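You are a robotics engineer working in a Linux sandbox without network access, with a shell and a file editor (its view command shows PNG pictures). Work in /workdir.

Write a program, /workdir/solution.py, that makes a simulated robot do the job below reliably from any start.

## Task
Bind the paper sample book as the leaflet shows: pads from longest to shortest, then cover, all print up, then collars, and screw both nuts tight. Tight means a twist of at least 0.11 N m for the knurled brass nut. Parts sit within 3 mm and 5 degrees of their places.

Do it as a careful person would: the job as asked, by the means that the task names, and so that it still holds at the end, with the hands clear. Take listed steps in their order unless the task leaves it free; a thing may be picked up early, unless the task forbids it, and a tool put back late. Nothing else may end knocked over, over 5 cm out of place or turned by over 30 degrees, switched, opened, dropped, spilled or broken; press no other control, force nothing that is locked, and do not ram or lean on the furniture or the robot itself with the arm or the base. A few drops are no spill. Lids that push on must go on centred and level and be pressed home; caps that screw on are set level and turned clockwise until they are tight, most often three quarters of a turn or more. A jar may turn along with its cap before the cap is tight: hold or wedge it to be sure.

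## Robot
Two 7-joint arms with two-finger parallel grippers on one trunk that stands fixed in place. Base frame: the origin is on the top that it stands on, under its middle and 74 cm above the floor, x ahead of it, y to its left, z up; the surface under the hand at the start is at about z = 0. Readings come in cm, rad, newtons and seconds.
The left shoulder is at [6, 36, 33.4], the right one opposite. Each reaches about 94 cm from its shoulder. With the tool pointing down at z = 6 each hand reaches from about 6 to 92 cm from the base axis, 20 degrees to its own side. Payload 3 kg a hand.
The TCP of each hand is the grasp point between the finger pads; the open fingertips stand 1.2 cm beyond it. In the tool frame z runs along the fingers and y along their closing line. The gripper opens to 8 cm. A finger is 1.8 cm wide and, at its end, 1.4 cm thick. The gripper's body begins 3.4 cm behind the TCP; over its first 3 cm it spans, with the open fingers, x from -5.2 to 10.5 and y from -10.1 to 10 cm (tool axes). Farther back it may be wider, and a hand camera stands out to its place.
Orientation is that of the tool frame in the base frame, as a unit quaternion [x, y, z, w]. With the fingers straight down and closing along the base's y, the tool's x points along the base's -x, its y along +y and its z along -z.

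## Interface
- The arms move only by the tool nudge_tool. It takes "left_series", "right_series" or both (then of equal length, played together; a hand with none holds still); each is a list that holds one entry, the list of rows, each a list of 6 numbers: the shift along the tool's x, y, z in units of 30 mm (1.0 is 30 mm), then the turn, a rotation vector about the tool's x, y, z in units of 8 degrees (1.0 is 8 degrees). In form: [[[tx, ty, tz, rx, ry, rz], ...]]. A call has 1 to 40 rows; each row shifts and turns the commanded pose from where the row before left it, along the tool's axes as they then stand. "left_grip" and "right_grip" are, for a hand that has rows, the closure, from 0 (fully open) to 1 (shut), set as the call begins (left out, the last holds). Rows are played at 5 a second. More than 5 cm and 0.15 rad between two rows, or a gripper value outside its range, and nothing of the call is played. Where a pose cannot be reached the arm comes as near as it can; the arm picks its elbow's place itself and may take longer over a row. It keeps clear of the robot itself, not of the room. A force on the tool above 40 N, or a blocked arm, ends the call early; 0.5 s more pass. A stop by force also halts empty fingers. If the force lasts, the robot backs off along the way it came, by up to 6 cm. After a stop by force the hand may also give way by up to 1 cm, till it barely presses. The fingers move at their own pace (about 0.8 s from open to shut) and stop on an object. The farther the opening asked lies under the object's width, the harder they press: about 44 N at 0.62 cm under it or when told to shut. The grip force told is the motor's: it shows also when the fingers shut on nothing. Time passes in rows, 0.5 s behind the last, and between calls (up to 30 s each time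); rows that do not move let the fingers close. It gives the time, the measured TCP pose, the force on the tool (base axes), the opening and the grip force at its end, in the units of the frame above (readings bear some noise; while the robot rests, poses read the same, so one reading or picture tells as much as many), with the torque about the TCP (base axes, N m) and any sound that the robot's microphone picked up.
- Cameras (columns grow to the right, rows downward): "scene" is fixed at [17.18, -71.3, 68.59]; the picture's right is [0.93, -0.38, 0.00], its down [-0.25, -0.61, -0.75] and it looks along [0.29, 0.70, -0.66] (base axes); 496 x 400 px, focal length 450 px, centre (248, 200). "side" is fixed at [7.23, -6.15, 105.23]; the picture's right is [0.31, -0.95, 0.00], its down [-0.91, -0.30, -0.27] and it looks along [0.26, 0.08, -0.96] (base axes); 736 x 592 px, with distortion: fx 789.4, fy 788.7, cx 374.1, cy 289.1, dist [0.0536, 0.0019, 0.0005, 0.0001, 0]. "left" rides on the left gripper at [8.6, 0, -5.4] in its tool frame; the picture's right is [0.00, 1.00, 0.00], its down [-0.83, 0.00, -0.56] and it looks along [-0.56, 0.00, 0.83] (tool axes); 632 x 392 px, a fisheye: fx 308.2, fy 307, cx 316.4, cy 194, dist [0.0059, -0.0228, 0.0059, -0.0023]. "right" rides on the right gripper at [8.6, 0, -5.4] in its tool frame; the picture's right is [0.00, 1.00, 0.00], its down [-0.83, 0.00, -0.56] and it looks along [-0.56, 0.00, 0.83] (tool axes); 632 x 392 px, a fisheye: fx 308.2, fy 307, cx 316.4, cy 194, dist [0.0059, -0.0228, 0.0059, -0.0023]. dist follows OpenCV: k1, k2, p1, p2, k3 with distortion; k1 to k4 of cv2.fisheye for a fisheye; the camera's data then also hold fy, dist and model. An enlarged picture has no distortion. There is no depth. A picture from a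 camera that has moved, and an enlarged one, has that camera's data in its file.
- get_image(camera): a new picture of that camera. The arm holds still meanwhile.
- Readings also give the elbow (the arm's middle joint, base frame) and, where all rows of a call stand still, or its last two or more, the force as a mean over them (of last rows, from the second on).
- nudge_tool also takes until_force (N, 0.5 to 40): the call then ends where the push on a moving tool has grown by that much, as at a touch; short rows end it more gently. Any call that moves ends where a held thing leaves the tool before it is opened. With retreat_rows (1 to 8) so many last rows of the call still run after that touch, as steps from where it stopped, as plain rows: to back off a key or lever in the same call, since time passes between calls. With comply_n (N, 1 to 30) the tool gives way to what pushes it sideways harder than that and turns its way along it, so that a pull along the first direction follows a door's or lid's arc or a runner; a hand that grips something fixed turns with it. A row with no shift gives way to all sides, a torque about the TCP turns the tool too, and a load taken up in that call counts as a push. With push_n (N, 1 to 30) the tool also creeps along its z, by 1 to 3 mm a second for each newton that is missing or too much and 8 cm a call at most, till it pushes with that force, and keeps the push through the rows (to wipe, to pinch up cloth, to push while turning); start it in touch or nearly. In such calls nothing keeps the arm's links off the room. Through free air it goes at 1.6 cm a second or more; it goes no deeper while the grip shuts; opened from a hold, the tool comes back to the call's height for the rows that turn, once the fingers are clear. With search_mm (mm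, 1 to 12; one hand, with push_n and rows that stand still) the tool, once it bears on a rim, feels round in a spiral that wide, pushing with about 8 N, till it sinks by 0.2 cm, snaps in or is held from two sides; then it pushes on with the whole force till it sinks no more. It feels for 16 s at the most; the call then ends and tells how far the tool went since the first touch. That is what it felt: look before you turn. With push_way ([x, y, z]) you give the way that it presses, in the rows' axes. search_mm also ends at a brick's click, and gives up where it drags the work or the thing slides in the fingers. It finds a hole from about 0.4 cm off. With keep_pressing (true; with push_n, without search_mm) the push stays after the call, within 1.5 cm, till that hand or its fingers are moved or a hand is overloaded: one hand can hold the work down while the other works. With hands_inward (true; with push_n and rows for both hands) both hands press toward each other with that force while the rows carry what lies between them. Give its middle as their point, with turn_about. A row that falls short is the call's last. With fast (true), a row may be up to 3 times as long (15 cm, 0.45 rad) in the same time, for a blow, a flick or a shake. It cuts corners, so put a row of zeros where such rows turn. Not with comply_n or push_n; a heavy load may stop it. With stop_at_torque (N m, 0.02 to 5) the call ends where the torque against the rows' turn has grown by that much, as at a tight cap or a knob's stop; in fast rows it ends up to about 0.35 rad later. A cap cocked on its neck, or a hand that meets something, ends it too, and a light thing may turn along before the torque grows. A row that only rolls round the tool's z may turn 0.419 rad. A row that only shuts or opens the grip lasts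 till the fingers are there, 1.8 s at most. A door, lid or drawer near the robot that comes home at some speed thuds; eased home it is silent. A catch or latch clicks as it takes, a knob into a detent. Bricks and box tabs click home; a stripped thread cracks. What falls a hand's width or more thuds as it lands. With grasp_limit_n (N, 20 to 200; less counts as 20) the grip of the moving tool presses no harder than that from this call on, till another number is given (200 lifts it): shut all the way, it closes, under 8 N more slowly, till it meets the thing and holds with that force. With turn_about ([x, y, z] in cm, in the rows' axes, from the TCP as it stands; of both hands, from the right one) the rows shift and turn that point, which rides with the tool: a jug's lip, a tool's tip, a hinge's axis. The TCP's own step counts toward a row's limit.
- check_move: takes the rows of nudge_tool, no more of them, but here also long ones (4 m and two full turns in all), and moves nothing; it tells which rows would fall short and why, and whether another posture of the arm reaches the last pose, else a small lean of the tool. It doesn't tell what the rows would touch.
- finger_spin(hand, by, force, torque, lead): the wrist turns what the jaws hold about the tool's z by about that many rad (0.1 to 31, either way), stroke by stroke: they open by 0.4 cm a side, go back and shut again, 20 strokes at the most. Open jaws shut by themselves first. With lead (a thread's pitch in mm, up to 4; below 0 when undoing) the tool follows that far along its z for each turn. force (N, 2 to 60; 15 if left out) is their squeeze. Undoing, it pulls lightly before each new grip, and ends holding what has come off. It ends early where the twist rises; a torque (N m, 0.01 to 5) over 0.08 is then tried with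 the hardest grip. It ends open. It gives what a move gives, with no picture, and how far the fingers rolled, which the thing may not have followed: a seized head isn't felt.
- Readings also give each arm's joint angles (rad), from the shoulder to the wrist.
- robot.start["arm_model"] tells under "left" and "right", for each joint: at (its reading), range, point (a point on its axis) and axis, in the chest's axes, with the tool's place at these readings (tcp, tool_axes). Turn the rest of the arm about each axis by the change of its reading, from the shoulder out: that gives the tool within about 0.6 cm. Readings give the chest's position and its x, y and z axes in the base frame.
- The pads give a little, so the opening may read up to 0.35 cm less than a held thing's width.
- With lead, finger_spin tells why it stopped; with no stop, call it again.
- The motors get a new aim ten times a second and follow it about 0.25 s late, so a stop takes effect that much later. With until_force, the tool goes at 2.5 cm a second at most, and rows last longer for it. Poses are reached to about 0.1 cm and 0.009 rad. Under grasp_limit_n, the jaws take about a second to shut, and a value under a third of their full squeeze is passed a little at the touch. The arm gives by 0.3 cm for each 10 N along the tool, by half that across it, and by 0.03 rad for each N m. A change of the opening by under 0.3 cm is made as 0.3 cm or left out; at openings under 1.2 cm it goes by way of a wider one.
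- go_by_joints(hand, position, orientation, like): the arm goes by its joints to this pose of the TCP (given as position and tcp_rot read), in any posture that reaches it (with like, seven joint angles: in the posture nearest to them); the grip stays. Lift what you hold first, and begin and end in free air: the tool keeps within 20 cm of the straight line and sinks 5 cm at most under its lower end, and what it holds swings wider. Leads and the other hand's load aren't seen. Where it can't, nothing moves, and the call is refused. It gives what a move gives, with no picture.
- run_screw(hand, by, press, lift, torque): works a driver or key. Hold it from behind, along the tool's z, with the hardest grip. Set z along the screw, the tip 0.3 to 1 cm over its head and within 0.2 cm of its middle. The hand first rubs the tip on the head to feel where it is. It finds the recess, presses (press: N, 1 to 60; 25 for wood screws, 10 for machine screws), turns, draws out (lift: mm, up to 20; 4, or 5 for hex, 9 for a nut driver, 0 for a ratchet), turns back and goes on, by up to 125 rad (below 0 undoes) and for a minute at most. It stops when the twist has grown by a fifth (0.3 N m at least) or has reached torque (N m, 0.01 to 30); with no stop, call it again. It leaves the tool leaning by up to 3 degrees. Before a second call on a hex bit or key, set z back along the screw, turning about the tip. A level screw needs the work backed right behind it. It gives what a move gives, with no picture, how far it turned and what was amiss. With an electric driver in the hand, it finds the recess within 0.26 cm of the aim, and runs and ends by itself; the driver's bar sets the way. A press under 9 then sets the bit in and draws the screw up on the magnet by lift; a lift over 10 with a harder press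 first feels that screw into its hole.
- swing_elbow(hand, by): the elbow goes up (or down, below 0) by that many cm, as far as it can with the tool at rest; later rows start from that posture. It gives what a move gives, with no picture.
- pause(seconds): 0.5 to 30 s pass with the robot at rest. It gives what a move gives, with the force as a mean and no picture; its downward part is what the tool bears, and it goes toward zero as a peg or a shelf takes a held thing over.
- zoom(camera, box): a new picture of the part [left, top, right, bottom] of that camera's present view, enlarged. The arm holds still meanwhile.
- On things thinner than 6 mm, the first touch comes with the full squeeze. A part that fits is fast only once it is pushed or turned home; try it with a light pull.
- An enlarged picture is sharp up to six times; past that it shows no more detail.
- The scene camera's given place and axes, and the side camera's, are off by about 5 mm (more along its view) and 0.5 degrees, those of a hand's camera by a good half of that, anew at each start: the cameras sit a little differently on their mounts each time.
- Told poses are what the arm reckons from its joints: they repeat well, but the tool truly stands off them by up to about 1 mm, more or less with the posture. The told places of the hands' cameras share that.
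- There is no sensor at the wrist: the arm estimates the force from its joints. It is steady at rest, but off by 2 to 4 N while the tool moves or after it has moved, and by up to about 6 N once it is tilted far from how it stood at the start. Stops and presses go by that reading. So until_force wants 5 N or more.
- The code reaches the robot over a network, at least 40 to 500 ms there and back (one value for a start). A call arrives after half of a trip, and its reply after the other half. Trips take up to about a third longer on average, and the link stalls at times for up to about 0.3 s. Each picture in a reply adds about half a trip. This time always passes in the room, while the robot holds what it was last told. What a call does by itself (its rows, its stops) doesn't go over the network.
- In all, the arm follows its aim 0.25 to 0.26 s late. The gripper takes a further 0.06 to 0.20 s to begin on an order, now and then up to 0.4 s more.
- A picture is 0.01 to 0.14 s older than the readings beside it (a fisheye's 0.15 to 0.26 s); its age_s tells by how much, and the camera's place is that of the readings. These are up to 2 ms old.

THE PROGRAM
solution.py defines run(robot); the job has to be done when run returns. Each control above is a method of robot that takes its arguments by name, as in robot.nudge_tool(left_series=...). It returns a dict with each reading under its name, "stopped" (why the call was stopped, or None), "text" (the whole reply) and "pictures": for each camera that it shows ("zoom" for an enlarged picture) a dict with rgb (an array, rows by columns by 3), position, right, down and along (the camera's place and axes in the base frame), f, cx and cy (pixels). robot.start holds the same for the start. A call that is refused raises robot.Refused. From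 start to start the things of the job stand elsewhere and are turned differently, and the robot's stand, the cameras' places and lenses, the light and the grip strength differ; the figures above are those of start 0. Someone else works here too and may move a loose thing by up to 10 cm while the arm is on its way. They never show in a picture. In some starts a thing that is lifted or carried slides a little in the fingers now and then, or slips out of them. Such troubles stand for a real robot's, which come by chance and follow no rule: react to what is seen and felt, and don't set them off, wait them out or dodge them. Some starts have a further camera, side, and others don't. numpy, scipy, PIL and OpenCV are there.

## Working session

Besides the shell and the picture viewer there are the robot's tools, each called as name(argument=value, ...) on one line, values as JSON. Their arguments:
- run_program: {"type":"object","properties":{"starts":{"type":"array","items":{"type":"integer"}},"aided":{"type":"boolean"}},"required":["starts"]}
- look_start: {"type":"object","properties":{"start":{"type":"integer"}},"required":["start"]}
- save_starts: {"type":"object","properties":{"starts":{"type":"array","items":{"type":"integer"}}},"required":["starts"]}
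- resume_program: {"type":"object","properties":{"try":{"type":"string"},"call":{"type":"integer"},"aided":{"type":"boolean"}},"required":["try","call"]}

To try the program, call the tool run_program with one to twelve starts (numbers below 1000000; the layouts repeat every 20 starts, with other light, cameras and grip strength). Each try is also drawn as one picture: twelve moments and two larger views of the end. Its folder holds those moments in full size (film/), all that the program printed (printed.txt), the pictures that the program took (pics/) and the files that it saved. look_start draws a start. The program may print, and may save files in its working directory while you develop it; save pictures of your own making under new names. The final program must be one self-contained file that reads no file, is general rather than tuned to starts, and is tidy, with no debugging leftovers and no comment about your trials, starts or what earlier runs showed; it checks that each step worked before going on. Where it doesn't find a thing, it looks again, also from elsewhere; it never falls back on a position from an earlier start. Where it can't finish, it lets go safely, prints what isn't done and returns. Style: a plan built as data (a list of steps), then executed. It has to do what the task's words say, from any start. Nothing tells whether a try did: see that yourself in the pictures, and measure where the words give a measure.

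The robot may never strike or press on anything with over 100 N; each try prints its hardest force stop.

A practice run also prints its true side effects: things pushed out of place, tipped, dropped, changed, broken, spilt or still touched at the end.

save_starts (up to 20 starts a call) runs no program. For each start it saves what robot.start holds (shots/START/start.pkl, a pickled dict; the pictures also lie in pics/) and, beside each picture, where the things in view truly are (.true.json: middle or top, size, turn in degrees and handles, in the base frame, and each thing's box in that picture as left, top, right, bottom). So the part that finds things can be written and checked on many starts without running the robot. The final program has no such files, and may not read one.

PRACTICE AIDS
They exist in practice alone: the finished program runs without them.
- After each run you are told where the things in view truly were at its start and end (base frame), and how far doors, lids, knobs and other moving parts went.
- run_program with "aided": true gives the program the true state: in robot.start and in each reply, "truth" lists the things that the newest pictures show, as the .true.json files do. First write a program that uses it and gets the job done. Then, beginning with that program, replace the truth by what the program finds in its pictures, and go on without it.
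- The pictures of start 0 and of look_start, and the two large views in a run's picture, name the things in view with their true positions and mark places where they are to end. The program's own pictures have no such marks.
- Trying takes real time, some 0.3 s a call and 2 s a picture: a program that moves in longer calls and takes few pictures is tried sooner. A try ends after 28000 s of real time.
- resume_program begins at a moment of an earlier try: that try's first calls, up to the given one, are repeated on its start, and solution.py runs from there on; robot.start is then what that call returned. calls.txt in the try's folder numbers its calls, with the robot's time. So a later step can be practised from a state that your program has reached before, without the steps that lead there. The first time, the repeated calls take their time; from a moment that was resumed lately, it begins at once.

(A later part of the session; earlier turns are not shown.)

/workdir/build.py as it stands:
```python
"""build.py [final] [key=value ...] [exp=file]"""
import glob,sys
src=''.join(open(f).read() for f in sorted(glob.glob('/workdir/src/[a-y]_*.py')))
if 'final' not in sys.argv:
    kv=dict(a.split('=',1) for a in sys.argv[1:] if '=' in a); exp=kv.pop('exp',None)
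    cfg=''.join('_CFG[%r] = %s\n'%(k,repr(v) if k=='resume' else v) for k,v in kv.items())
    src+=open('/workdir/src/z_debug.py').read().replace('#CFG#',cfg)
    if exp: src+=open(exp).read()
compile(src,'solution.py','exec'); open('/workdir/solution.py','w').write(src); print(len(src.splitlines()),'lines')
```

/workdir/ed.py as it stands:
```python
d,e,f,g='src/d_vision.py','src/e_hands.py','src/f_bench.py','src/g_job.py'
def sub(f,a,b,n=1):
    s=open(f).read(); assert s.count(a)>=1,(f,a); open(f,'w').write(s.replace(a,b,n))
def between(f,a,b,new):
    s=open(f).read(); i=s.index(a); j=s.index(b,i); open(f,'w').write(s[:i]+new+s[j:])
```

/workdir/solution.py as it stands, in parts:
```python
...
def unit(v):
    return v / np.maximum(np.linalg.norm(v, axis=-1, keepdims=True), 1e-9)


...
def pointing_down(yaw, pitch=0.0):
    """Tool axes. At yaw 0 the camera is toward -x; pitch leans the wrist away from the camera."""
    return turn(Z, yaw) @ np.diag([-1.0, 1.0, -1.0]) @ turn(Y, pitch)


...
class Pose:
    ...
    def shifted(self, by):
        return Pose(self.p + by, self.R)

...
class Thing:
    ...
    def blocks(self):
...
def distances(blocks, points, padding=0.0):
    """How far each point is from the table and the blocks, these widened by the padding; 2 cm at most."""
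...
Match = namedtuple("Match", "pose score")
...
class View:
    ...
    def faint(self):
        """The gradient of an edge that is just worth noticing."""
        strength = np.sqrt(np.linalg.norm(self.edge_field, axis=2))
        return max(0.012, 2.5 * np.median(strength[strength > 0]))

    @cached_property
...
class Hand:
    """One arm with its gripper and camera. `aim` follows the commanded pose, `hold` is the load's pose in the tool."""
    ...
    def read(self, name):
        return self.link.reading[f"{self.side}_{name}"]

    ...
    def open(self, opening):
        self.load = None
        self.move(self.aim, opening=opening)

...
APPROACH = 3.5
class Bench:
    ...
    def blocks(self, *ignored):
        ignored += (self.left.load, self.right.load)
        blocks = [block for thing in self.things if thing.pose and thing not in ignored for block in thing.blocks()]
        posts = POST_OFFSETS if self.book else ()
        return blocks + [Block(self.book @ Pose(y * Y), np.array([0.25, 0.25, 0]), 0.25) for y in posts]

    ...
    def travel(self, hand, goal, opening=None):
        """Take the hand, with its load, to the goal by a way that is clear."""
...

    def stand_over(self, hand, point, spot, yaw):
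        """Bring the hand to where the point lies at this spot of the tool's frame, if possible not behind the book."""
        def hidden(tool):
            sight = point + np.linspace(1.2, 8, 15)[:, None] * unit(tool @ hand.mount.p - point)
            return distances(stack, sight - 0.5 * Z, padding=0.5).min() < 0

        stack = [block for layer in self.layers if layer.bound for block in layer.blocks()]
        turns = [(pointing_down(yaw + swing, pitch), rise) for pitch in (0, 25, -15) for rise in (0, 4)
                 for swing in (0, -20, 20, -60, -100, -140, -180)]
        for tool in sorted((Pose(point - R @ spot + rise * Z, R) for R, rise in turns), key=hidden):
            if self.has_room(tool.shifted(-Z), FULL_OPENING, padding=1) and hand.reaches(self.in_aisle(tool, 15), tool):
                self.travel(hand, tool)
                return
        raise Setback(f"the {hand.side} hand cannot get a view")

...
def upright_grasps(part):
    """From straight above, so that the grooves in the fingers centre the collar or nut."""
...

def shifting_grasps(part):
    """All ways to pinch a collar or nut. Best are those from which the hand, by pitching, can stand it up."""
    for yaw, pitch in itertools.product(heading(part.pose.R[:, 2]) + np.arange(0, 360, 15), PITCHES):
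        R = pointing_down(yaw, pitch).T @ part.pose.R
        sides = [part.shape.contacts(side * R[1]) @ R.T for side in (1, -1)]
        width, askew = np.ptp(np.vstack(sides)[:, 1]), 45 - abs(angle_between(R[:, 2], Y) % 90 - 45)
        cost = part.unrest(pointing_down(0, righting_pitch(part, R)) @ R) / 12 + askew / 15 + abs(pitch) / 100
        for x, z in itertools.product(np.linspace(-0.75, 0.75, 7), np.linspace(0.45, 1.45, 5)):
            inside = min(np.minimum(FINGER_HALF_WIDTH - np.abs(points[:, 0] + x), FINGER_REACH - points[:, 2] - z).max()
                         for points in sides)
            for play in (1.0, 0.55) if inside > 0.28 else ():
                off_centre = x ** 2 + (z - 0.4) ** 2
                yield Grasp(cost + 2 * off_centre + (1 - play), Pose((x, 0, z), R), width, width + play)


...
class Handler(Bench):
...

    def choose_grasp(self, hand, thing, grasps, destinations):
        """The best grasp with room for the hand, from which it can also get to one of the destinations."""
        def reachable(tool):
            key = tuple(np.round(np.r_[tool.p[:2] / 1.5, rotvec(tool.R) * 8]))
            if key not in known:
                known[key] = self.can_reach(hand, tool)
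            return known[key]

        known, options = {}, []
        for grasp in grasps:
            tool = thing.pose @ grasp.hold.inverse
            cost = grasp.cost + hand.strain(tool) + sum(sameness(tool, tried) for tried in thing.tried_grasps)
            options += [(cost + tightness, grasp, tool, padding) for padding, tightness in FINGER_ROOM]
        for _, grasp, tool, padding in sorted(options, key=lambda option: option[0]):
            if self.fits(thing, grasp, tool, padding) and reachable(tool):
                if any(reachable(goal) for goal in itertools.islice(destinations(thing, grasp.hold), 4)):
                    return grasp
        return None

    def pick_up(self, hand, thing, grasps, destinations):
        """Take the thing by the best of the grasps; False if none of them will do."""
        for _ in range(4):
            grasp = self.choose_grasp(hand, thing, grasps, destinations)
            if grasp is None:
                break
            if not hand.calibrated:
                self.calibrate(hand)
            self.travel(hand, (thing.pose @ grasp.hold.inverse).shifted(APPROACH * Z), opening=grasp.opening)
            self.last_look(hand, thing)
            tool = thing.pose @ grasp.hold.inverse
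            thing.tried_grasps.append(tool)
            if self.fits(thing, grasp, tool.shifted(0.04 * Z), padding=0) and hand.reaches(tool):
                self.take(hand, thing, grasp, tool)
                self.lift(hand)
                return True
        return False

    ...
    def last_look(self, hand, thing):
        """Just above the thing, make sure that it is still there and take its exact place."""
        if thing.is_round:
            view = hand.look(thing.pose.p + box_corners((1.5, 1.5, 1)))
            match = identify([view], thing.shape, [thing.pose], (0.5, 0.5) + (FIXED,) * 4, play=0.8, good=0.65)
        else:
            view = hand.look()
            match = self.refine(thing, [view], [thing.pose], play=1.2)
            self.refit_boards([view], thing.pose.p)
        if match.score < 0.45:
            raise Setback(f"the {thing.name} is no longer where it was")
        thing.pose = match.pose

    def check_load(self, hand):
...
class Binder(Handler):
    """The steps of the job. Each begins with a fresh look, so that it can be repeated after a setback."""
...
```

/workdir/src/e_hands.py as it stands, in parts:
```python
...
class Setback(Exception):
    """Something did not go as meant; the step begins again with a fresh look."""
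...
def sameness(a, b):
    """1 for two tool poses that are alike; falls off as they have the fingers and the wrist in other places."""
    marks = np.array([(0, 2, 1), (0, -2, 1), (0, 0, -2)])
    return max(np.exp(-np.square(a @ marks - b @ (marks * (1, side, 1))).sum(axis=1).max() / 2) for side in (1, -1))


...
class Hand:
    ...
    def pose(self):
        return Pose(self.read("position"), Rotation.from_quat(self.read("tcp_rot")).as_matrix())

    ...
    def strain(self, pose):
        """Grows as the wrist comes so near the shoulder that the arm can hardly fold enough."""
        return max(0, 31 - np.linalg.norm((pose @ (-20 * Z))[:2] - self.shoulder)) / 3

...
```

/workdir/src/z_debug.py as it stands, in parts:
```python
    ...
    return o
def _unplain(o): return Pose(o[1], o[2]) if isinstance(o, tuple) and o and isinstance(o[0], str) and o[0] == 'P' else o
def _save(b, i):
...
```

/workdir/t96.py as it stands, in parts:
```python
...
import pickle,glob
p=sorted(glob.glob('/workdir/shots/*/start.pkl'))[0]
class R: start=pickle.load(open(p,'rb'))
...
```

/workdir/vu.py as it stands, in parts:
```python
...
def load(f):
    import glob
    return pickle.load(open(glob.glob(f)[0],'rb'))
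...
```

```bash
cd /workdir && cat > p243.py <<'EOF'
from ed import *
sub(f, '''    def stand_over(self, hand, point, spot, yaw):
        """Bring the hand to where the point lies at this spot of the tool's frame, if possible not behind the book."""
        def hidden(tool):
            sight = point + np.linspace(1.2, 8, 15)[:, None] * unit(tool @ hand.mount.p - point)
            return distances(stack, sight - 0.5 * Z, padding=0.5).min() < 0

        stack = [block for layer in self.layers if layer.bound for block in layer.blocks()]
        turns = [(pointing_down(yaw + swing, pitch), rise) for pitch in (0, 25, -15) for rise in (0, 4)
                 for swing in (0, -20, 20, -60, -100, -140, -180)]
        for tool in sorted((Pose(point - R @ spot + rise * Z, R) for R, rise in turns), key=hidden):
''', '''    def behind_book(self, point, hand, tool):
        """Whether the bound sheets stand between the point and the camera of the hand at this pose."""
        stack = [block for layer in self.layers if layer.bound for block in layer.blocks()]
        sight = point + np.linspace(1.2, 8, 15)[:, None] * unit(tool @ hand.mount.p - point)
        return distances(stack, sight - 0.5 * Z, padding=0.5).min() < 0

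    def stand_over(self, hand, point, spot, yaw):
        """Bring the hand to where the point lies at this spot of the tool's frame, if possible not behind the book."""
        turns = [(pointing_down(yaw + swing, pitch), rise) for pitch in (0, 25, -15) for rise in (0, 4)
                 for swing in (0, -20, 20, -60, -100, -140, -180)]
        tools = [Pose(point - R @ spot + rise * Z, R) for R, rise in turns]
        for tool in sorted(tools, key=lambda tool: self.behind_book(point, hand, tool)):
''')
sub(g, '''            cost = grasp.cost + hand.strain(tool) + sum(sameness(tool, tried) for tried in thing.tried_grasps)
''', '''            cost = grasp.cost + hand.strain(tool) + sum(sameness(tool, tried) for tried in thing.tried_grasps)
            cost += 1.5 * self.out_of_sight(thing, hand, tool.shifted(APPROACH * Z))
''')
sub(g, '''    def choose_grasp(self, hand, thing, grasps, destinations):
''', '''    def out_of_sight(self, thing, hand, tool):
        """Whether it is a collar or nut that the book hides from the hand at this pose."""
        beside_book = thing.is_round and abs((self.book.inverse @ thing.pose.p)[1]) < 10
        return beside_book and self.behind_book(thing.pose.p, hand, tool)

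    def choose_grasp(self, hand, thing, grasps, destinations):
''')
sub(g, '''            self.travel(hand, (thing.pose @ grasp.hold.inverse).shifted(APPROACH * Z), opening=grasp.opening)
            self.last_look(hand, thing)
            tool = thing.pose @ grasp.hold.inverse
            thing.tried_grasps.append(tool)
''', '''            thing.tried_grasps.append(thing.pose @ grasp.hold.inverse)
            self.travel(hand, thing.tried_grasps[-1].shifted(APPROACH * Z), opening=grasp.opening)
            self.last_look(hand, thing)
            tool = thing.pose @ grasp.hold.inverse
''')
sub(g, '''        if match.score < 0.45:
            raise Setback(f"the {thing.name} is no longer where it was")
        thing.pose = match.pose
''', '''        if match.score >= 0.45:
            thing.pose = match.pose
        elif not self.out_of_sight(thing, hand, hand.pose):
            raise Setback(f"the {thing.name} is no longer where it was")
''')
sub(g, '''        """Just above the thing, make sure that it is still there and take its exact place."""
''', '''        """Just above the thing, make sure that it is still there and take its exact place, if it can be seen."""
''')
sub(d, '''        return max(0.012, 2.5 * np.median(strength[strength > 0]))
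''', '''        return max(0.012, 2.5 * np.median(strength[strength > 0]) if strength.any() else 0)
''')
EOF
python3 p243.py && python3 build.py final && awk 'length>120' solution.py | wc -l; wc -l solution.py; ls runs/061_start243/*.pkl | tail -3; grep -n "pkl" -B3 -A12 src/z_debug.py | head -90; grep -n "def reaches" -A22 src/e_hands.py; grep -n "HAND_BODY =" -B3 -A8 src/*.py
```

```text
2055 lines
0
2055 solution.py
runs/061_start243/state12.pkl
runs/061_start243/state13.pkl
runs/061_start243/state22.pkl
52-        cv2.imwrite('dbg/%03d_%s.jpg' % (_S['pic'], tag.split('<')[0]), np.hstack([_draw(v, shape, m.pose, '%d %s %.2f' % (_S['pic'], tag[:30], m.score)) for v in views]))
53-        vs = [dict(rgb=cv2.imencode('.jpg', v.rgb, [1, 96])[1], free=cv2.imencode('.png', v.free)[1], p=v.camera.p, R=v.camera.R, focal=v.focal, centre=v.centre, dist=v.dist) for v in views]
54-        sd = ('slab', shape.half, shape.holes) if isinstance(shape, Slab) else ('nut' if shape is NUT else 'collar',) if isinstance(shape, Turned) else ('group', [(s.z, s.r, s is NUT, o) for s, o in shape.members])
55:        pickle.dump(dict(views=vs, shape=sd, pose=(m.pose.p, m.pose.R), score=m.score, extra=extra, truth=_S.get('truth')), open('dbg/%03d.pkl' % _S['pic'], 'wb'))
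56-_identify0 = identify
57-def identify(views, shape, poses, freedom, play, good, axes=np.eye(3), colour=None):
58-    t = time.time(); m = _identify0(views, shape, poses, freedom, play, good, axes, colour)
59-    _report(_who(), views, shape, m, time.time() - t, dict(poses=[(p.p, p.R) for p in poses], freedom=freedom, play=play, good=good, axes=axes)); return m
60-_match0 = match_sheet
61-def match_sheet(views, thing, guess, eye):
62-    t = time.time(); m = _match0(views, thing, guess, eye)
63-    _report('sheet<' + _who(), views, thing.shape, m, time.time() - t, dict(poses=[(guess.p, guess.R)]))
64-    _log('    holes %.2f print %s alone %.2f' % (holes_shown(views[0], thing, m.pose), shows_print(views[0], thing, m.pose), fit(views[:1], thing.shape, m.pose, LOOSE, 0.25).score)); return m
65-def _wrap(cls, name, after):
66-    f0 = getattr(cls, name)
67-    def _w(self, *a, **k):
--
99-def _save(b, i):
100-    st = dict(index=i, calls=_S['calls'], book=_plain(b.book), things=[(_plain(t.pose), _plain(t.seat), t.bound) for t in b.things],
101-              hands=[{k: _plain(getattr(h, k)) for k in ('aim', 'lens', 'mount', 'calibrated', 'posture')} for h in (b.left, b.right)])
102:    pickle.dump(st, open('state%02d.pkl' % i, 'wb'))
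103-_carry0 = Binder.carry_out
104-class _Stop(Exception): pass
105-def _carry(self, step):
106-    i = PLAN.index(step); _S['binder'] = self
107-    if _S.get('state'):
108-        st = _S['state']
109-        if i < st['index']: return True
110-        _S['state'] = None; _S['calls'] = st['calls']; self.book = _unplain(st['book'])
111-        for t, (p, s, bd) in zip(self.things, st['things']): t.pose, t.seat, t.bound = _unplain(p), _unplain(s), bd
112-        for h, d in zip((self.left, self.right), st['hands']):
113-            for k, v in d.items(): setattr(h, k, _unplain(v))
114-        if '_experiment' in globals():
112:    def reaches(self, *waypoints):
113-        rows, _ = self.rows(self.path(waypoints, 60, 50))
114-        return "fall short" not in self.link.call("check_move", **{f"{self.side}_series": [rows]})["text"]
115-
116-    def play(self, poses, opening=None, **options):
117-        """Go through the poses. False if the tool, feeling its way as the options ask, did not get to their end."""
118-        if opening is not None:
119-            options[f"{self.side}_grip"] = float(1 - opening / FULL_OPENING)
120-        for first in range(0, len(poses), 40):
121-            rows, end = self.rows(poses[first:first + 40])
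122-            stopped = self.link.call("nudge_tool", **{f"{self.side}_series": [rows]}, **options)["stopped"]
123-            astray = np.linalg.norm(self.pose.p - end.p) > 0.8 or np.linalg.norm(rotvec(self.pose.R @ end.R.T)) > 0.06
124-            self.aim = self.pose if stopped or astray else end
125-            if self.load and (self.opening < 0.35 or "left the tool" in (stopped or "")):
126-                self.lose_load()
127-            if (stopped or astray) and "until_force" in options:
128-                return False
129-            if stopped or astray:
130-                raise Setback(f"the {self.side} hand did not get through: {stopped or 'it fell short'}")
131-        return True
132-
133-    def lose_load(self):
134-        thing, self.load = self.load, None
src/e_hands.py-21-
src/e_hands.py-22-FINGER_PAD = lofted((FINGER_REACH, -0.9, 0.9, 0, 1.4), (-0.7, -0.9, 0.9, 0, 1.5), 0.4)
src/e_hands.py-23-FINGER_LINK = lofted((-0.7, -0.9, 0.9, 0.3, 1.5), (-3.4, -1, 1, 1.5, 3.1), 0.8)
src/e_hands.py:24:HAND_BODY = np.vstack([lofted((-2.7, -2.7, 2.7, -10.4, 10.4), (-8, -2.7, 2.7, -10.4, 10.4), 1.1),
src/e_hands.py-25-                       lofted((-4.2, -5.6, -2, -2, 2), (-8.7, -5.6, -2, -2, 2), 1.2),
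src/e_hands.py-26-                       lofted((-4.8, 9.2, 10.4, -2.4, 2.4), (-6.1, 6.8, 11, -2.4, 2.4), 1.0),
src/e_hands.py-27-                       lofted((-9, -5, 5, -5, 5), (-24, -6, 6, -6, 6), 3.5)])
src/e_hands.py-28-
src/e_hands.py-29-
src/e_hands.py-30-def finger_parts(opening):
src/e_hands.py-31-    return [(part + opening / 2 * Y) * [1, side, 1] for part in (FINGER_PAD, FINGER_LINK) for side in (1, -1)]
src/e_hands.py-32-
```

```bash
cd /workdir && sed -n 88,98p src/z_debug.py; cat > t97.py <<'EOF'
import numpy as np, importlib.util, os, pickle, glob, time
os.makedirs('/tmp/t97',exist_ok=True); os.chdir('/tmp/t97')
spec=importlib.util.spec_from_file_location('s','/workdir/solution.py'); S=importlib.util.module_from_spec(spec); spec.loader.exec_module(S)
class R: start=pickle.load(open(sorted(glob.glob('/workdir/shots/*/start.pkl'))[0],'rb'))
src=open('/workdir/src/z_debug.py').read()
i=src.index('def _unplain'); j=src.index('def _save')
exec(src[i:j], S.__dict__)
st=pickle.load(open('/workdir/runs/061_start243/state13.pkl','rb'))
b=S.Binder(R()); U=S._unplain
b.book=U(st['book'])
for t,(p,s,bd) in zip(b.things,st['things']): t.pose,t.seat,t.bound=U(p),U(s),bd
for h,d in zip((b.left,b.right),st['hands']):
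    for k,v in d.items(): setattr(h,k,U(v))
b.can_reach=lambda hand,tool: True
nut=b.nuts[1]; print('book',b.book.p,'nut',nut.pose.p)
def show(label,grasps,dest):
    t=time.time(); g=b.choose_grasp(b.left,nut,grasps,dest)
    if g is None: print(label,None,round(time.time()-t,2)); return
    tool=nut.pose@g.hold.inverse
    print(label,len(grasps),'cost',round(g.cost,2),'cam dir',np.round(tool.R[:,0],2),'hidden',b.out_of_sight(nut,b.left,tool.shifted(S.APPROACH*S.Z)),round(time.time()-t,2))
    return tool
nut.pose=S.Pose(nut.pose.p)
show('nominal',list(S.upright_grasps(nut)),b.seat_places)
for p in [(36,3.7,1.02),(35,3.7,1.02),(36.5,11,1.02),(23,4,1.02),(29.5,14.5,1.02),(29.5,6,6.6)]:
    nut.pose=S.Pose(np.array(p,float)); nut.tried_grasps=[]
    for k in range(2):
        tool=show(str(p),list(S.upright_grasps(nut)),b.seat_places)
        if tool: nut.tried_grasps.append(tool)
    show('   shifting',list(S.shifting_grasps(nut)),b.resting_places)
nut.pose=S.Pose(np.array((36,3.7,1.02)))
class M: 
    def __init__(s,sc): s.sc=sc
    def __call__(s,*a,**k): return S.Match(S.Pose((36.1,3.7,1.02)),s.sc)
b.left.look=lambda *a: None
for yaw in (0,-140):
    tool=S.Pose(np.array((36,3.7,5.5)),S.pointing_down(yaw))
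    S.Hand.pose=property(lambda s: tool)
    for sc in (0.3,0.8):
        S.identify=M(sc); nut.pose=S.Pose(np.array((36,3.7,1.02)))
        try: b.last_look(b.left,nut); print(yaw,sc,'goes on',nut.pose.p)
        except S.Setback as e: print(yaw,sc,'setback',e)
EOF
python3 t97.py; python3 -m pyflakes solution.py 2>&1 | head; grep -n "_S\b\|pickle\|open(\"\|imwrite" solution.py | head
```

```text
_wrap(Binder, 'pressed_stroke', lambda b, a, r, dt: _log('  TWIST %.2f' % r))
_wrap(Binder, 'depth_of_press', lambda b, a, r, dt: _log('  DEPTH %.2f for %.0f N' % (r, b.press_force)))
_wrap(Binder, 'gap_under_nut', lambda b, a, r, dt: _log('  GAP', a[0], '%.2f' % r, [(_f(t['centre']), t['yaw']) for t in _S.get('truth') or [] if 'nut' in t['name'] or 'back' in t['name']]))
def _knurl(b, a, r, dt):
    i = a[0]; T = [t for t in _S.get('truth') or [] if 'nut' in t['name']]
    _log('  KNURL', i, '%.2f' % r, [(t['yaw'], t['centre']) for t in T], [t['yaw'] for t in _S.get('truth') or [] if 'back' in t['name']])
_wrap(Binder, 'knurl_angle', _knurl)
def _plain(o):
    if isinstance(o, Pose): return ('P', o.p, o.R)
    return o
def _unplain(o): return Pose(o[1], o[2]) if isinstance(o, tuple) and o and isinstance(o[0], str) and o[0] == 'P' else o
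book [29.62809795 11.08411002  7.4662255 ] nut [38.22529474 -3.20109187  0.67733819]
nominal 144 cost 0.0 cam dir [-1.  0.  0.] hidden False 0.05
(36, 3.7, 1.02) 144 cost 0.9 cam dir [1. 0. 0.] hidden False 0.07
(36, 3.7, 1.02) 144 cost 0.95 cam dir [ 0.98 -0.17  0.  ] hidden False 0.14
   shifting 11556 cost 0.93 cam dir [-0.66  0.66  0.34] hidden False 7.66
(35, 3.7, 1.02) None 0.56
(35, 3.7, 1.02) None 0.56
   shifting 11556 cost 0.68 cam dir [ 1. -0.  0.] hidden False 4.22
(36.5, 11, 1.02) 144 cost 0.15 cam dir [-0.87 -0.5   0.  ] hidden True 0.24
(36.5, 11, 1.02) 144 cost 0.15 cam dir [-0.87 -0.5   0.  ] hidden True 0.37
   shifting 11556 cost 0.98 cam dir [ 0.88 -0.23 -0.42] hidden False 7.43
(23, 4, 1.02) 144 cost 0.0 cam dir [-1.  0.  0.] hidden False 0.04
(23, 4, 1.02) 144 cost 0.05 cam dir [-0.98 -0.17  0.  ] hidden False 0.07
   shifting 11556 cost 0.98 cam dir [-0.64 -0.64 -0.42] hidden False 7.04
(29.5, 14.5, 1.02) None 0.54
(29.5, 14.5, 1.02) None 0.55
   shifting 11556 cost 1.03 cam dir [-0.22 -0.84  0.5 ] hidden False 15.59
(29.5, 6, 6.6) 144 cost 0.0 cam dir [-1.  0.  0.] hidden False 0.04
(29.5, 6, 6.6) 144 cost 0.35 cam dir [-0.34  0.94  0.  ] hidden False 0.04
   shifting 11556 cost 0.3 cam dir [-0.5  -0.87  0.  ] hidden False 3.44
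0 0.3 goes on [36.    3.7   1.02]
0 0.8 goes on [36.1   3.7   1.02]
-140 0.3 setback the nut is no longer where it was
-140 0.8 goes on [36.1   3.7   1.02]
python3.13: No module named pyflakes
```

```bash
cd /workdir && grep -n "def over_seat" -A22 src/g_job.py; head -30 solution.py; cp solution.py solution_final_062.py
```

```text
352:    def over_seat(self, thing, hold, height):
353-        """The tool pose that holds the thing level over its seat, with its mouth at this height over the tips."""
354-        target = self.book @ thing.seat.at_height(height + thing.half[2])
355-        if not thing.is_round:
356-            return target @ hold.inverse
357-        R = pointing_down(self.book.yaw - 90 + (STROKE if thing.shape is NUT else -STROKE) * 0.8)
358-        R = aligning(R @ hold.R[:, 2], Z) @ R
359-        return Pose(target.p - R @ hold.p, R)
360-
361-    def release_pose(self, thing, hold):
362-        """As low over the seat as the fingers can go."""
363-        tool = self.over_seat(thing, hold, (thing.seat @ thing.mouth)[2])
364-        overhang = (self.book @ thing.seat @ thing.mouth)[2] - (tool @ finger_parts(0)[0])[:, 2].min()
365-        return tool.shifted(max(overhang + 0.2, 0) * Z)
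366-
367-    def sighting_poses(self, thing, hold):
368-        """Tool poses that hold the thing beside the posts, so that the camera sees them past it."""
369-        above = self.over_seat(thing, hold, 0.9 + 0.9 * self.nuts[0].bound)
370-        ahead = unit(above.R[:, 0] * (1, 1, 0))
371-        tips = self.book @ box_corners((0.4, 2.2, 0.45)) - 0.45 * Z
372-        for back, aside in SIGHTING_OFFSETS:
373-            tool = above.shifted(aside * above.R[:, 1] - back * ahead)
374-            view = self.left.lens_at(tool, 2 * thing.half[1])
"""Bind the paper sample book: stack pads and cover on the posts, add the collars, screw the nuts tight.

All lengths are in cm. Everything is located with the hand cameras, by fitting edge models of
the known parts to the pictures. The left hand assembles; the right hand steadies the book and
fetches what the left cannot reach.
"""
import itertools
from collections import namedtuple
from functools import cached_property

import cv2
import numpy as np
from scipy.optimize import least_squares
from scipy.spatial.transform import Rotation

X, Y, Z = np.eye(3)


# ---------------------------------------------------------------------------------- geometry

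def turn(axis, degrees):
    return Rotation.from_rotvec(np.radians(degrees) * np.asarray(axis, float)).as_matrix()


def rotvec(R):
    return Rotation.from_matrix(R).as_rotvec()


def unit(v):
    return v / np.maximum(np.linalg.norm(v, axis=-1, keepdims=True), 1e-9)
```

run_program(starts=[303,306,309,312,317,319,324,335])

```text
start 303: the program ran to its end; ended at 1537 s after 1143 calls; force stops 1, the hardest at 40 N; side effects: none; picture: runs/062_start303/film.png
truly, at the start (base frame, cm): back board with posts middle [29.5, 2.0, 3.9], turned -90.0 degrees; purple paper pad middle [32.2, 30.5, 1.9], turned -90.0 degrees; blue paper pad middle [40.8, -26.5, 1.9], turned -90.0 degrees; green paper pad middle [23.6, -26.5, 1.9], turned -90.0 degrees; yellow paper pad middle [49.4, 30.5, 1.9], turned -90.0 degrees; orange paper pad middle [49.4, -26.5, 1.9], turned -90.0 degrees; red paper pad middle [23.6, 30.5, 1.9], turned -90.0 degrees; pink paper pad middle [40.8, 30.5, 1.9], turned -90.0 degrees; white paper pad middle [32.2, -26.5, 1.9], turned -90.0 degrees; front cover middle [44.0, 10.5, 1.8], turned -90.0 degrees; steel collar middle [39.7, 2.6, 0.7], turned 87.0 degrees; steel collar middle [49.0, -12.7, 0.4], turned 134.0 degrees; knurled brass nut middle [49.0, -4.4, 0.7], turned 35.0 degrees; knurled brass nut middle [38.3, -3.2, 0.7], turned -31.0 degrees; sample book leaflet middle [62.6, 2.0, 13.3], turned -90.0 degrees; left pad board middle [36.5, 30.5, 0.8], turned -90.0 degrees
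truly, at the end (base frame, cm): back board with posts middle [29.4, 2.1, 3.9], turned -92.0 degrees; purple paper pad middle [29.4, 2.3, 1.0], turned -92.0 degrees; blue paper pad middle [29.4, 3.0, 1.6], turned -92.0 degrees; green paper pad middle [29.5, 3.7, 2.2], turned -92.0 degrees; yellow paper pad middle [29.5, 4.4, 2.8], turned -92.0 degrees; orange paper pad middle [29.5, 5.1, 3.3], turned -92.0 degrees; red paper pad middle [29.5, 5.8, 3.9], turned -92.0 degrees; pink paper pad middle [29.6, 6.5, 4.5], turned -92.0 degrees; white paper pad middle [29.5, 7.2, 5.1], turned -93.0 degrees; front cover middle [29.6, 7.9, 5.6], turned -93.0 degrees; steel collar middle [31.5, 10.8, 6.1], turned -133.0 degrees; steel collar middle [28.0, 11.0, 6.1], turned 91.0 degrees; knurled brass nut middle [31.5, 10.8, 7.2], turned 65.0 degrees; knurled brass nut middle [27.9, 11.0, 7.2], turned 149.0 degrees; teal t-shirt middle [43.4, -58.0, 3.0], its own corners (two of the hem, then the upper outer ends) [[35.6, -55.9, 0.2], [42.2, -60.9, 0.5], [42.1, -66.6, 0.1], [37.8, -49.1, 0.1]], the middle of its top edge [53.2, -60.5, 0.9], 18% lying open
put on the yellow pad: the yellow pad slipped out of the fingers
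put on the second collar: the collar slipped out of the fingers
tighten the first nut: the left hand did not get through: stopped in row 10 (left hand): the force on the tool passed its limit at 40 N (the readings are from after the stop); the commanded pose is now the measured one
The first nut turns no further under a twist of 0.18 N m.
The second nut turns no further under a twist of 0.38 N m.
The first nut turns no further under a twist of 0.23 N m.
The second nut turns no further under a twist of 0.41 N m.
The book is bound and both nuts are tight.

start 306: the program ran to its end; ended at 1840 s after 1068 calls; force stops 2, the hardest at 40 N; side effects: none; picture: runs/062_start306/film.png
truly, at the start (base frame, cm): back board with posts middle [29.5, 7.0, 3.9], turned -90.0 degrees; purple paper pad middle [31.4, 34.1, 1.9], turned -89.0 degrees; blue paper pad middle [41.1, -22.7, 1.9], turned -89.0 degrees; green paper pad middle [23.9, -23.0, 1.9], turned -89.0 degrees; yellow paper pad middle [48.6, 34.5, 1.9], turned -89.0 degrees; orange paper pad middle [49.7, -22.5, 1.9], turned -89.0 degrees; red paper pad middle [22.8, 34.0, 1.9], turned -89.0 degrees; pink paper pad middle [40.0, 34.3, 1.9], turned -89.0 degrees; white paper pad middle [32.5, -22.9, 1.9], turned -89.0 degrees; front cover middle [44.0, 15.5, 1.8], turned -90.0 degrees; steel collar middle [39.2, -7.9, 0.4], turned 150.0 degrees; steel collar middle [49.6, 13.6, 0.4], turned -99.0 degrees; knurled brass nut middle [49.5, 19.5, 0.7], turned 167.0 degrees; knurled brass nut middle [38.9, 2.9, 0.7], turned 19.0 degrees; sample book leaflet middle [62.4, 6.2, 13.3], turned -89.0 degrees; cover board middle [44.0, 7.0, 0.8], turned -90.0 degrees
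truly, at the end (base frame, cm): back board with posts middle [29.9, 7.2, 3.9], turned -92.0 degrees; purple paper pad middle [29.9, 7.4, 1.0], turned -92.0 degrees; blue paper pad middle [29.9, 8.1, 1.6], turned -92.0 degrees; green paper pad middle [29.9, 8.8, 2.2], turned -92.0 degrees; yellow paper pad middle [30.0, 9.5, 2.7], turned -92.0 degrees; orange paper pad middle [30.0, 10.2, 3.3], turned -92.0 degrees; red paper pad middle [30.0, 10.9, 3.9], turned -92.0 degrees; pink paper pad middle [30.0, 11.7, 4.5], turned -92.0 degrees; white paper pad middle [30.2, 12.3, 5.1], turned -91.0 degrees; front cover middle [30.1, 13.0, 5.6], turned -93.0 degrees; steel collar middle [28.4, 16.1, 6.1], turned 99.0 degrees; steel collar middle [32.0, 15.9, 6.1], turned -160.0 degrees; knurled brass nut middle [28.4, 16.1, 7.2], turned 10.0 degrees; knurled brass nut middle [32.0, 15.9, 7.2], turned 89.0 degrees; teal t-shirt middle [43.3, -53.0, 3.0], its own corners (two of the hem, then the upper outer ends) [[35.6, -50.9, 0.2], [42.2, -55.9, 0.5], [42.1, -61.6, 0.1], [37.8, -44.1, 0.1]], the middle of its top edge [53.2, -55.5, 0.9], 18% lying open
tighten the first nut: the left hand did not get through: stopped in row 6 (left hand): the force on the tool passed its limit at 40 N (the readings are from after the stop); the commanded pose is now the measured one
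The first nut turns no further under a twist of 0.28 N m.
tighten the second nut: the left hand did not get through: stopped in row 7 (left hand): the force on the tool passed its limit at 40 N (the readings are from after the stop); the commanded pose is now the measured one
The second nut turns no further under a twist of 0.37 N m.
The first nut turns no further under a twist of 0.30 N m.
The second nut turns no further under a twist of 0.31 N m.
The book is bound and both nuts are tight.

start 309: the program ran to its end; ended at 764 s after 482 calls; force stops 0; side effects: none; picture: runs/062_start309/film.png
truly, at the start (base frame, cm): back board with posts middle [29.5, 2.0, 3.9], turned -90.0 degrees; purple paper pad middle [32.2, 30.5, 1.9], turned -90.0 degrees; blue paper pad middle [40.8, -26.5, 1.9], turned -90.0 degrees; green paper pad middle [23.6, -26.5, 1.9], turned -90.0 degrees; yellow paper pad middle [49.4, 30.5, 1.9], turned -90.0 degrees; orange paper pad middle [49.4, -26.5, 1.9], turned -90.0 degrees; red paper pad middle [23.6, 30.5, 1.9], turned -90.0 degrees; pink paper pad middle [40.8, 30.5, 1.9], turned -90.0 degrees; white paper pad middle [32.2, -26.5, 1.9], turned -90.0 degrees; front cover middle [45.2, 10.3, 1.8], turned -90.0 degrees; steel collar middle [38.4, -11.1, 0.4], turned -98.0 degrees; steel collar middle [46.6, -5.4, 1.2], turned 165.0 degrees; knurled brass nut middle [39.6, 1.5, 0.7], turned 142.0 degrees; knurled brass nut middle [48.5, -2.0, 1.5], turned 17.0 degrees; sample book leaflet middle [62.6, 2.0, 13.3], turned -90.0 degrees; left pad board middle [36.5, 30.5, 0.8], turned -90.0 degrees
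truly, at the end (base frame, cm): back board with posts middle [29.6, 2.2, 3.9], turned -89.0 degrees; purple paper pad middle [29.5, 2.4, 1.0], turned -89.0 degrees; blue paper pad middle [29.5, 3.1, 1.6], turned -89.0 degrees; green paper pad middle [29.5, 3.8, 2.2], turned -89.0 degrees; yellow paper pad middle [29.5, 4.5, 2.8], turned -89.0 degrees; orange paper pad middle [29.5, 5.2, 3.4], turned -89.0 degrees; red paper pad middle [29.5, 5.9, 4.0], turned -89.0 degrees; pink paper pad middle [29.5, 6.6, 4.6], turned -89.0 degrees; white paper pad middle [29.5, 7.3, 5.2], turned -88.0 degrees; front cover middle [35.1, 9.6, 0.5], turned -86.0 degrees; steel collar middle [38.4, -11.1, 0.4], turned -98.0 degrees; steel collar middle [46.6, -5.4, 1.2], turned 165.0 degrees; knurled brass nut middle [39.6, 1.5, 0.7], turned 142.0 degrees; knurled brass nut middle [48.5, -2.0, 1.5], turned 17.0 degrees; teal t-shirt middle [43.3, -58.0, 3.0], its own corners (two of the hem, then the upper outer ends) [[35.6, -55.9, 0.2], [42.2, -60.9, 0.5], [42.1, -66.6, 0.1], [37.8, -49.1, 0.1]], the middle of its top edge [53.2, -60.5, 0.9], 18% lying open
put on the cover: the cover slipped out of the fingers
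put on the cover: the cover is not to be seen
put on the cover: the cover is not to be seen
put on the cover: the cover is not to be seen
put on the cover: the cover is not to be seen
put on the cover: the cover is not to be seen
put on the cover: the cover is not to be seen
put on the cover: the cover is not to be seen
Not done: put on the cover; put on the first collar; put on the second collar; put on the first nut; put on the second nut; run the first nut down; run the second nut down; make room for the left arm; tighten the first nut; tighten the second nut; retighten the first nut; retighten the second nut; leave the book at its place

start 312: the program ran to its end; ended at 1320 s after 979 calls; force stops 0; side effects: none; picture: runs/062_start312/film.png
truly, at the start (base frame, cm): back board with posts middle [29.5, 2.0, 3.9], turned -90.0 degrees; purple paper pad middle [32.2, 30.5, 1.9], turned -90.0 degrees; blue paper pad middle [40.8, -26.5, 1.9], turned -90.0 degrees; green paper pad middle [23.6, -26.5, 1.9], turned -90.0 degrees; yellow paper pad middle [49.4, 30.5, 1.9], turned -90.0 degrees; orange paper pad middle [49.4, -26.5, 1.9], turned -90.0 degrees; red paper pad middle [23.6, 30.5, 1.9], turned -90.0 degrees; pink paper pad middle [40.8, 30.5, 1.9], turned -90.0 degrees; white paper pad middle [32.2, -26.5, 1.9], turned -90.0 degrees; front cover middle [44.0, 10.5, 1.8], turned -90.0 degrees; steel collar middle [43.8, 17.0, 0.4], turned 70.0 degrees; steel collar middle [49.7, 16.1, 0.4], turned -142.0 degrees; knurled brass nut middle [38.9, -6.5, 0.7], turned -7.0 degrees; knurled brass nut middle [49.3, 2.7, 0.9], turned -86.0 degrees; sample book leaflet middle [62.6, 2.0, 13.3], turned -90.0 degrees; left pad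 board middle [36.5, 30.5, 0.8], turned -90.0 degrees
truly, at the end (base frame, cm): back board with posts middle [29.8, 2.2, 3.9], turned -93.0 degrees; purple paper pad middle [29.8, 2.4, 1.0], turned -93.0 degrees; blue paper pad middle [29.9, 3.1, 1.6], turned -93.0 degrees; green paper pad middle [29.9, 3.8, 2.2], turned -93.0 degrees; yellow paper pad middle [29.9, 4.5, 2.8], turned -93.0 degrees; orange paper pad middle [30.0, 5.2, 3.3], turned -93.0 degrees; red paper pad middle [30.1, 5.9, 3.9], turned -93.0 degrees; pink paper pad middle [30.1, 6.6, 4.5], turned -93.0 degrees; white paper pad middle [30.1, 7.3, 5.1], turned -93.0 degrees; front cover middle [30.2, 8.0, 5.6], turned -93.0 degrees; steel collar middle [28.5, 11.1, 6.1], turned 115.0 degrees; steel collar middle [32.0, 10.9, 6.1], turned 174.0 degrees; knurled brass nut middle [32.1, 10.9, 7.2], turned 139.0 degrees; knurled brass nut middle [28.5, 11.1, 7.2], turned -12.0 degrees; teal t-shirt middle [43.4, -58.0, 3.0], its own corners (two of the hem, then the upper outer ends) [[35.6, -55.9, 0.2], [42.2, -60.9, 0.5], [42.1, -66.6, 0.1], [37.8, -49.1, 0.1]], the middle of its top edge [53.2, -60.5, 0.9], 18% lying open
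put on the red pad: the red pad slipped out of the fingers
put on the red pad: the red pad slipped out of the fingers
The first nut turns no further under a twist of 0.56 N m.
The second nut turns no further under a twist of 0.22 N m.
The first nut turns no further under a twist of 0.36 N m.
The second nut turns no further under a twist of 0.27 N m.
The book is bound and both nuts are tight.

start 317: the program ran to its end; ended at 1250 s after 931 calls; force stops 0; side effects: none; picture: runs/062_start317/film.png
truly, at the start (base frame, cm): back board with posts middle [29.5, 2.0, 3.9], turned -90.0 degrees; purple paper pad middle [32.2, 30.5, 1.9], turned -90.0 degrees; blue paper pad middle [40.8, -26.5, 1.9], turned -90.0 degrees; green paper pad middle [23.6, -26.5, 1.9], turned -90.0 degrees; yellow paper pad middle [49.4, 30.5, 1.9], turned -90.0 degrees; orange paper pad middle [49.4, -26.5, 1.9], turned -90.0 degrees; red paper pad middle [23.6, 30.5, 1.9], turned -90.0 degrees; pink paper pad middle [40.8, 30.5, 1.9], turned -90.0 degrees; white paper pad middle [32.2, -26.5, 1.9], turned -90.0 degrees; front cover middle [44.0, 10.5, 1.8], turned -90.0 degrees; steel collar middle [42.0, -12.1, 0.8], turned -154.0 degrees; steel collar middle [38.4, -13.1, 0.4], turned 39.0 degrees; knurled brass nut middle [40.4, 3.7, 1.5], turned 45.0 degrees; knurled brass nut middle [49.4, 15.8, 0.7], turned 157.0 degrees; sample book leaflet middle [62.6, 2.0, 13.3], turned -90.0 degrees; left pad board middle [36.5, 30.5, 0.8], turned -90.0 degrees
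truly, at the end (base frame, cm): back board with posts middle [29.8, 2.2, 3.9], turned -91.0 degrees; purple paper pad middle [29.8, 2.4, 1.0], turned -92.0 degrees; blue paper pad middle [29.8, 3.1, 1.6], turned -92.0 degrees; green paper pad middle [29.8, 3.9, 2.2], turned -92.0 degrees; yellow paper pad middle [29.8, 4.5, 2.8], turned -92.0 degrees; orange paper pad middle [29.8, 5.2, 3.3], turned -92.0 degrees; red paper pad middle [29.9, 5.9, 3.9], turned -92.0 degrees; pink paper pad middle [29.9, 6.6, 4.5], turned -92.0 degrees; white paper pad middle [29.9, 7.3, 5.1], turned -92.0 degrees; front cover middle [29.9, 8.0, 5.6], turned -92.0 degrees; steel collar middle [28.2, 11.1, 6.1], turned -110.0 degrees; steel collar middle [31.8, 11.0, 6.1], turned 87.0 degrees; knurled brass nut middle [31.8, 11.0, 7.2], turned -171.0 degrees; knurled brass nut middle [28.2, 11.1, 7.2], turned 0.0 degrees; teal t-shirt middle [43.4, -58.0, 3.0], its own corners (two of the hem, then the upper outer ends) [[35.6, -55.9, 0.2], [42.2, -60.9, 0.5], [42.1, -66.6, 0.1], [37.8, -49.1, 0.1]], the middle of its top edge [53.2, -60.5, 0.9], 18% lying open
put on the red pad: the red pad slipped out of the fingers
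The first nut turns no further under a twist of 0.33 N m.
The second nut turns no further under a twist of 0.17 N m.
The first nut turns no further under a twist of 0.25 N m.
The second nut turns no further under a twist of 0.16 N m.
The book is bound and both nuts are tight.

start 319: the program ran to its end; ended at 1632 s after 1066 calls; force stops 0; side effects: none; picture: runs/062_start319/film.png
truly, at the start (base frame, cm): back board with posts middle [29.5, -3.0, 3.9], turned -90.0 degrees; purple paper pad middle [32.3, 23.7, 1.9], turned -90.0 degrees; blue paper pad middle [40.9, -33.3, 1.9], turned -90.0 degrees; green paper pad middle [23.7, -33.3, 1.9], turned -90.0 degrees; yellow paper pad middle [49.5, 23.7, 1.9], turned -90.0 degrees; orange paper pad middle [49.5, -33.3, 1.9], turned -90.0 degrees; red paper pad middle [23.7, 23.7, 1.9], turned -90.0 degrees; pink paper pad middle [40.9, 23.7, 1.9], turned -90.0 degrees; white paper pad middle [32.3, -33.3, 1.9], turned -90.0 degrees; front cover middle [44.0, 5.5, 1.8], turned -90.0 degrees; steel collar middle [39.5, -4.0, 0.4], turned 79.0 degrees; steel collar middle [49.4, -1.9, 0.4], turned -123.0 degrees; knurled brass nut middle [38.4, -11.2, 0.9], turned 82.0 degrees; knurled brass nut middle [49.2, -17.7, 0.7], turned -65.0 degrees; sample book leaflet middle [62.7, -4.8, 13.3], turned -90.0 degrees; right pad board middle [36.6, -33.3, 0.8], turned -90.0 degrees
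truly, at the end (base frame, cm): back board with posts middle [29.5, -2.6, 3.9], turned -91.0 degrees; purple paper pad middle [29.5, -2.4, 1.0], turned -91.0 degrees; blue paper pad middle [29.6, -1.7, 1.6], turned -91.0 degrees; green paper pad middle [29.5, -1.1, 2.2], turned -91.0 degrees; yellow paper pad middle [29.6, -0.4, 2.8], turned -91.0 degrees; orange paper pad middle [29.6, 0.4, 3.3], turned -91.0 degrees; red paper pad middle [29.7, 1.0, 3.9], turned -91.0 degrees; pink paper pad middle [29.7, 1.7, 4.5], turned -91.0 degrees; white paper pad middle [29.7, 2.5, 5.1], turned -91.0 degrees; front cover middle [29.7, 3.1, 5.6], turned -91.0 degrees; steel collar middle [31.5, 6.1, 6.1], turned 119.0 degrees; steel collar middle [27.9, 6.2, 6.1], turned -153.0 degrees; knurled brass nut middle [31.5, 6.1, 7.2], turned -46.0 degrees; knurled brass nut middle [27.9, 6.2, 7.2], turned 146.0 degrees; teal t-shirt middle [43.4, -63.0, 3.0], its own corners (two of the hem, then the upper outer ends) [[35.6, -60.9, 0.2], [42.2, -65.9, 0.5], [42.1, -71.6, 0.1], [37.8, -54.1, 0.1]], the middle of its top edge [53.2, -65.5, 0.9], 18% lying open
put on the second collar: the collar slipped out of the fingers
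The first nut turns no further under a twist of 0.40 N m.
The second nut turns no further under a twist of 0.25 N m.
The first nut turns no further under a twist of 0.25 N m.
The second nut turns no further under a twist of 0.34 N m.
The book is bound and both nuts are tight.

start 324: the program ran to its end; ended at 1501 s after 1017 calls; force stops 0; side effects: none; picture: runs/062_start324/film.png
truly, at the start (base frame, cm): back board with posts middle [29.5, -3.0, 3.9], turned -90.0 degrees; purple paper pad middle [32.2, 25.5, 1.9], turned -90.0 degrees; blue paper pad middle [40.8, -31.5, 1.9], turned -90.0 degrees; green paper pad middle [23.6, -31.5, 1.9], turned -90.0 degrees; yellow paper pad middle [49.4, 25.5, 1.9], turned -90.0 degrees; orange paper pad middle [49.4, -31.5, 1.9], turned -90.0 degrees; red paper pad middle [23.6, 25.5, 1.9], turned -90.0 degrees; pink paper pad middle [40.8, 25.5, 1.9], turned -90.0 degrees; white paper pad middle [32.2, -31.5, 1.9], turned -90.0 degrees; front cover middle [44.0, 5.5, 1.8], turned -90.0 degrees; steel collar middle [39.2, -7.0, 0.4], turned 12.0 degrees; steel collar middle [41.9, 12.3, 0.4], turned -18.0 degrees; knurled brass nut middle [41.3, -11.5, 1.5], turned -43.0 degrees; knurled brass nut middle [49.3, -17.0, 0.7], turned -2.0 degrees; sample book leaflet middle [62.6, -3.0, 13.3], turned -90.0 degrees; right pad board middle [36.5, -31.5, 0.8], turned -90.0 degrees
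truly, at the end (base frame, cm): back board with posts middle [30.0, -2.8, 3.9], turned -90.0 degrees; purple paper pad middle [30.0, -2.7, 1.0], turned -90.0 degrees; blue paper pad middle [30.0, -2.0, 1.6], turned -90.0 degrees; green paper pad middle [30.0, -1.3, 2.2], turned -90.0 degrees; yellow paper pad middle [30.0, -0.5, 2.8], turned -90.0 degrees; orange paper pad middle [30.0, 0.2, 3.4], turned -90.0 degrees; red paper pad middle [30.1, 0.9, 3.9], turned -90.0 degrees; pink paper pad middle [30.1, 1.6, 4.5], turned -90.0 degrees; white paper pad middle [30.1, 2.3, 5.1], turned -90.0 degrees; front cover middle [30.0, 3.0, 5.6], turned -90.0 degrees; steel collar middle [28.3, 6.0, 6.1], turned -16.0 degrees; steel collar middle [31.9, 6.0, 6.1], turned 28.0 degrees; knurled brass nut middle [31.8, 5.9, 7.2], turned 125.0 degrees; knurled brass nut middle [28.2, 6.0, 7.2], turned -152.0 degrees; teal t-shirt middle [43.4, -63.0, 3.0], its own corners (two of the hem, then the upper outer ends) [[35.6, -60.9, 0.2], [42.2, -65.9, 0.5], [42.1, -71.6, 0.1], [37.8, -54.1, 0.1]], the middle of its top edge [53.2, -65.5, 0.9], 18% lying open
The first nut turns no further under a twist of 0.61 N m.
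The second nut turns no further under a twist of 0.26 N m.
The first nut turns no further under a twist of 0.46 N m.
The second nut turns no further under a twist of 0.49 N m.
The book is bound and both nuts are tight.

start 335: the program ran to its end; ended at 1322 s after 967 calls; force stops 1, the hardest at 41 N; side effects: none; picture: runs/062_start335/film.png
truly, at the start (base frame, cm): back board with posts middle [29.5, 2.0, 3.9], turned -90.0 degrees; purple paper pad middle [31.4, 29.2, 1.9], turned -89.0 degrees; blue paper pad middle [41.3, -27.6, 1.9], turned -89.0 degrees; green paper pad middle [24.1, -28.0, 1.9], turned -89.0 degrees; yellow paper pad middle [48.6, 29.6, 1.9], turned -89.0 degrees; orange paper pad middle [49.9, -27.4, 1.9], turned -89.0 degrees; red paper pad middle [22.8, 29.0, 1.9], turned -89.0 degrees; pink paper pad middle [40.0, 29.4, 1.9], turned -89.0 degrees; white paper pad middle [32.7, -27.8, 1.9], turned -89.0 degrees; front cover middle [44.8, 10.9, 1.8], turned -88.0 degrees; steel collar middle [39.6, -6.1, 0.4], turned 129.0 degrees; steel collar middle [39.5, -2.8, 0.4], turned 25.0 degrees; knurled brass nut middle [48.6, 1.4, 1.5], turned -94.0 degrees; knurled brass nut middle [45.2, -13.2, 0.7], turned 174.0 degrees; sample book leaflet middle [62.4, 1.4, 13.3], turned -89.0 degrees; left pad board middle [35.6, 29.3, 0.8], turned -89.0 degrees
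truly, at the end (base frame, cm): back board with posts middle [29.2, 2.0, 3.9], turned -91.0 degrees; purple paper pad middle [29.2, 2.1, 1.0], turned -91.0 degrees; blue paper pad middle [29.2, 2.8, 1.6], turned -91.0 degrees; green paper pad middle [29.2, 3.6, 2.2], turned -91.0 degrees; yellow paper pad middle [29.3, 4.3, 2.8], turned -91.0 degrees; orange paper pad middle [29.3, 5.0, 3.4], turned -91.0 degrees; red paper pad middle [29.2, 5.7, 3.9], turned -92.0 degrees; pink paper pad middle [29.2, 6.4, 4.5], turned -92.0 degrees; white paper pad middle [29.3, 7.0, 5.1], turned -92.0 degrees; front cover middle [29.4, 7.8, 5.6], turned -91.0 degrees; steel collar middle [31.2, 10.7, 6.1], turned 87.0 degrees; steel collar middle [27.6, 10.8, 6.1], turned -19.0 degrees; knurled brass nut middle [31.2, 10.7, 7.2], turned 132.0 degrees; knurled brass nut middle [27.6, 10.8, 7.2], turned 63.0 degrees; teal t-shirt middle [43.4, -58.0, 3.0], its own corners (two of the hem, then the upper outer ends) [[35.6, -55.9, 0.2], [42.2, -60.9, 0.5], [42.1, -66.6, 0.1], [37.8, -49.1, 0.1]], the middle of its top edge [53.2, -60.5, 0.9], 18% lying open
tighten the first nut: the left hand did not get through: stopped in row 6 (left hand): the force on the tool passed its limit at 41 N (the readings are from after the stop); the commanded pose is now the measured one
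The first nut turns no further under a twist of 0.35 N m.
The second nut turns no further under a twist of 0.23 N m.
The first nut turns no further under a twist of 0.49 N m.
The second nut turns no further under a twist of 0.28 N m.
The book is bound and both nuts are tight.
```

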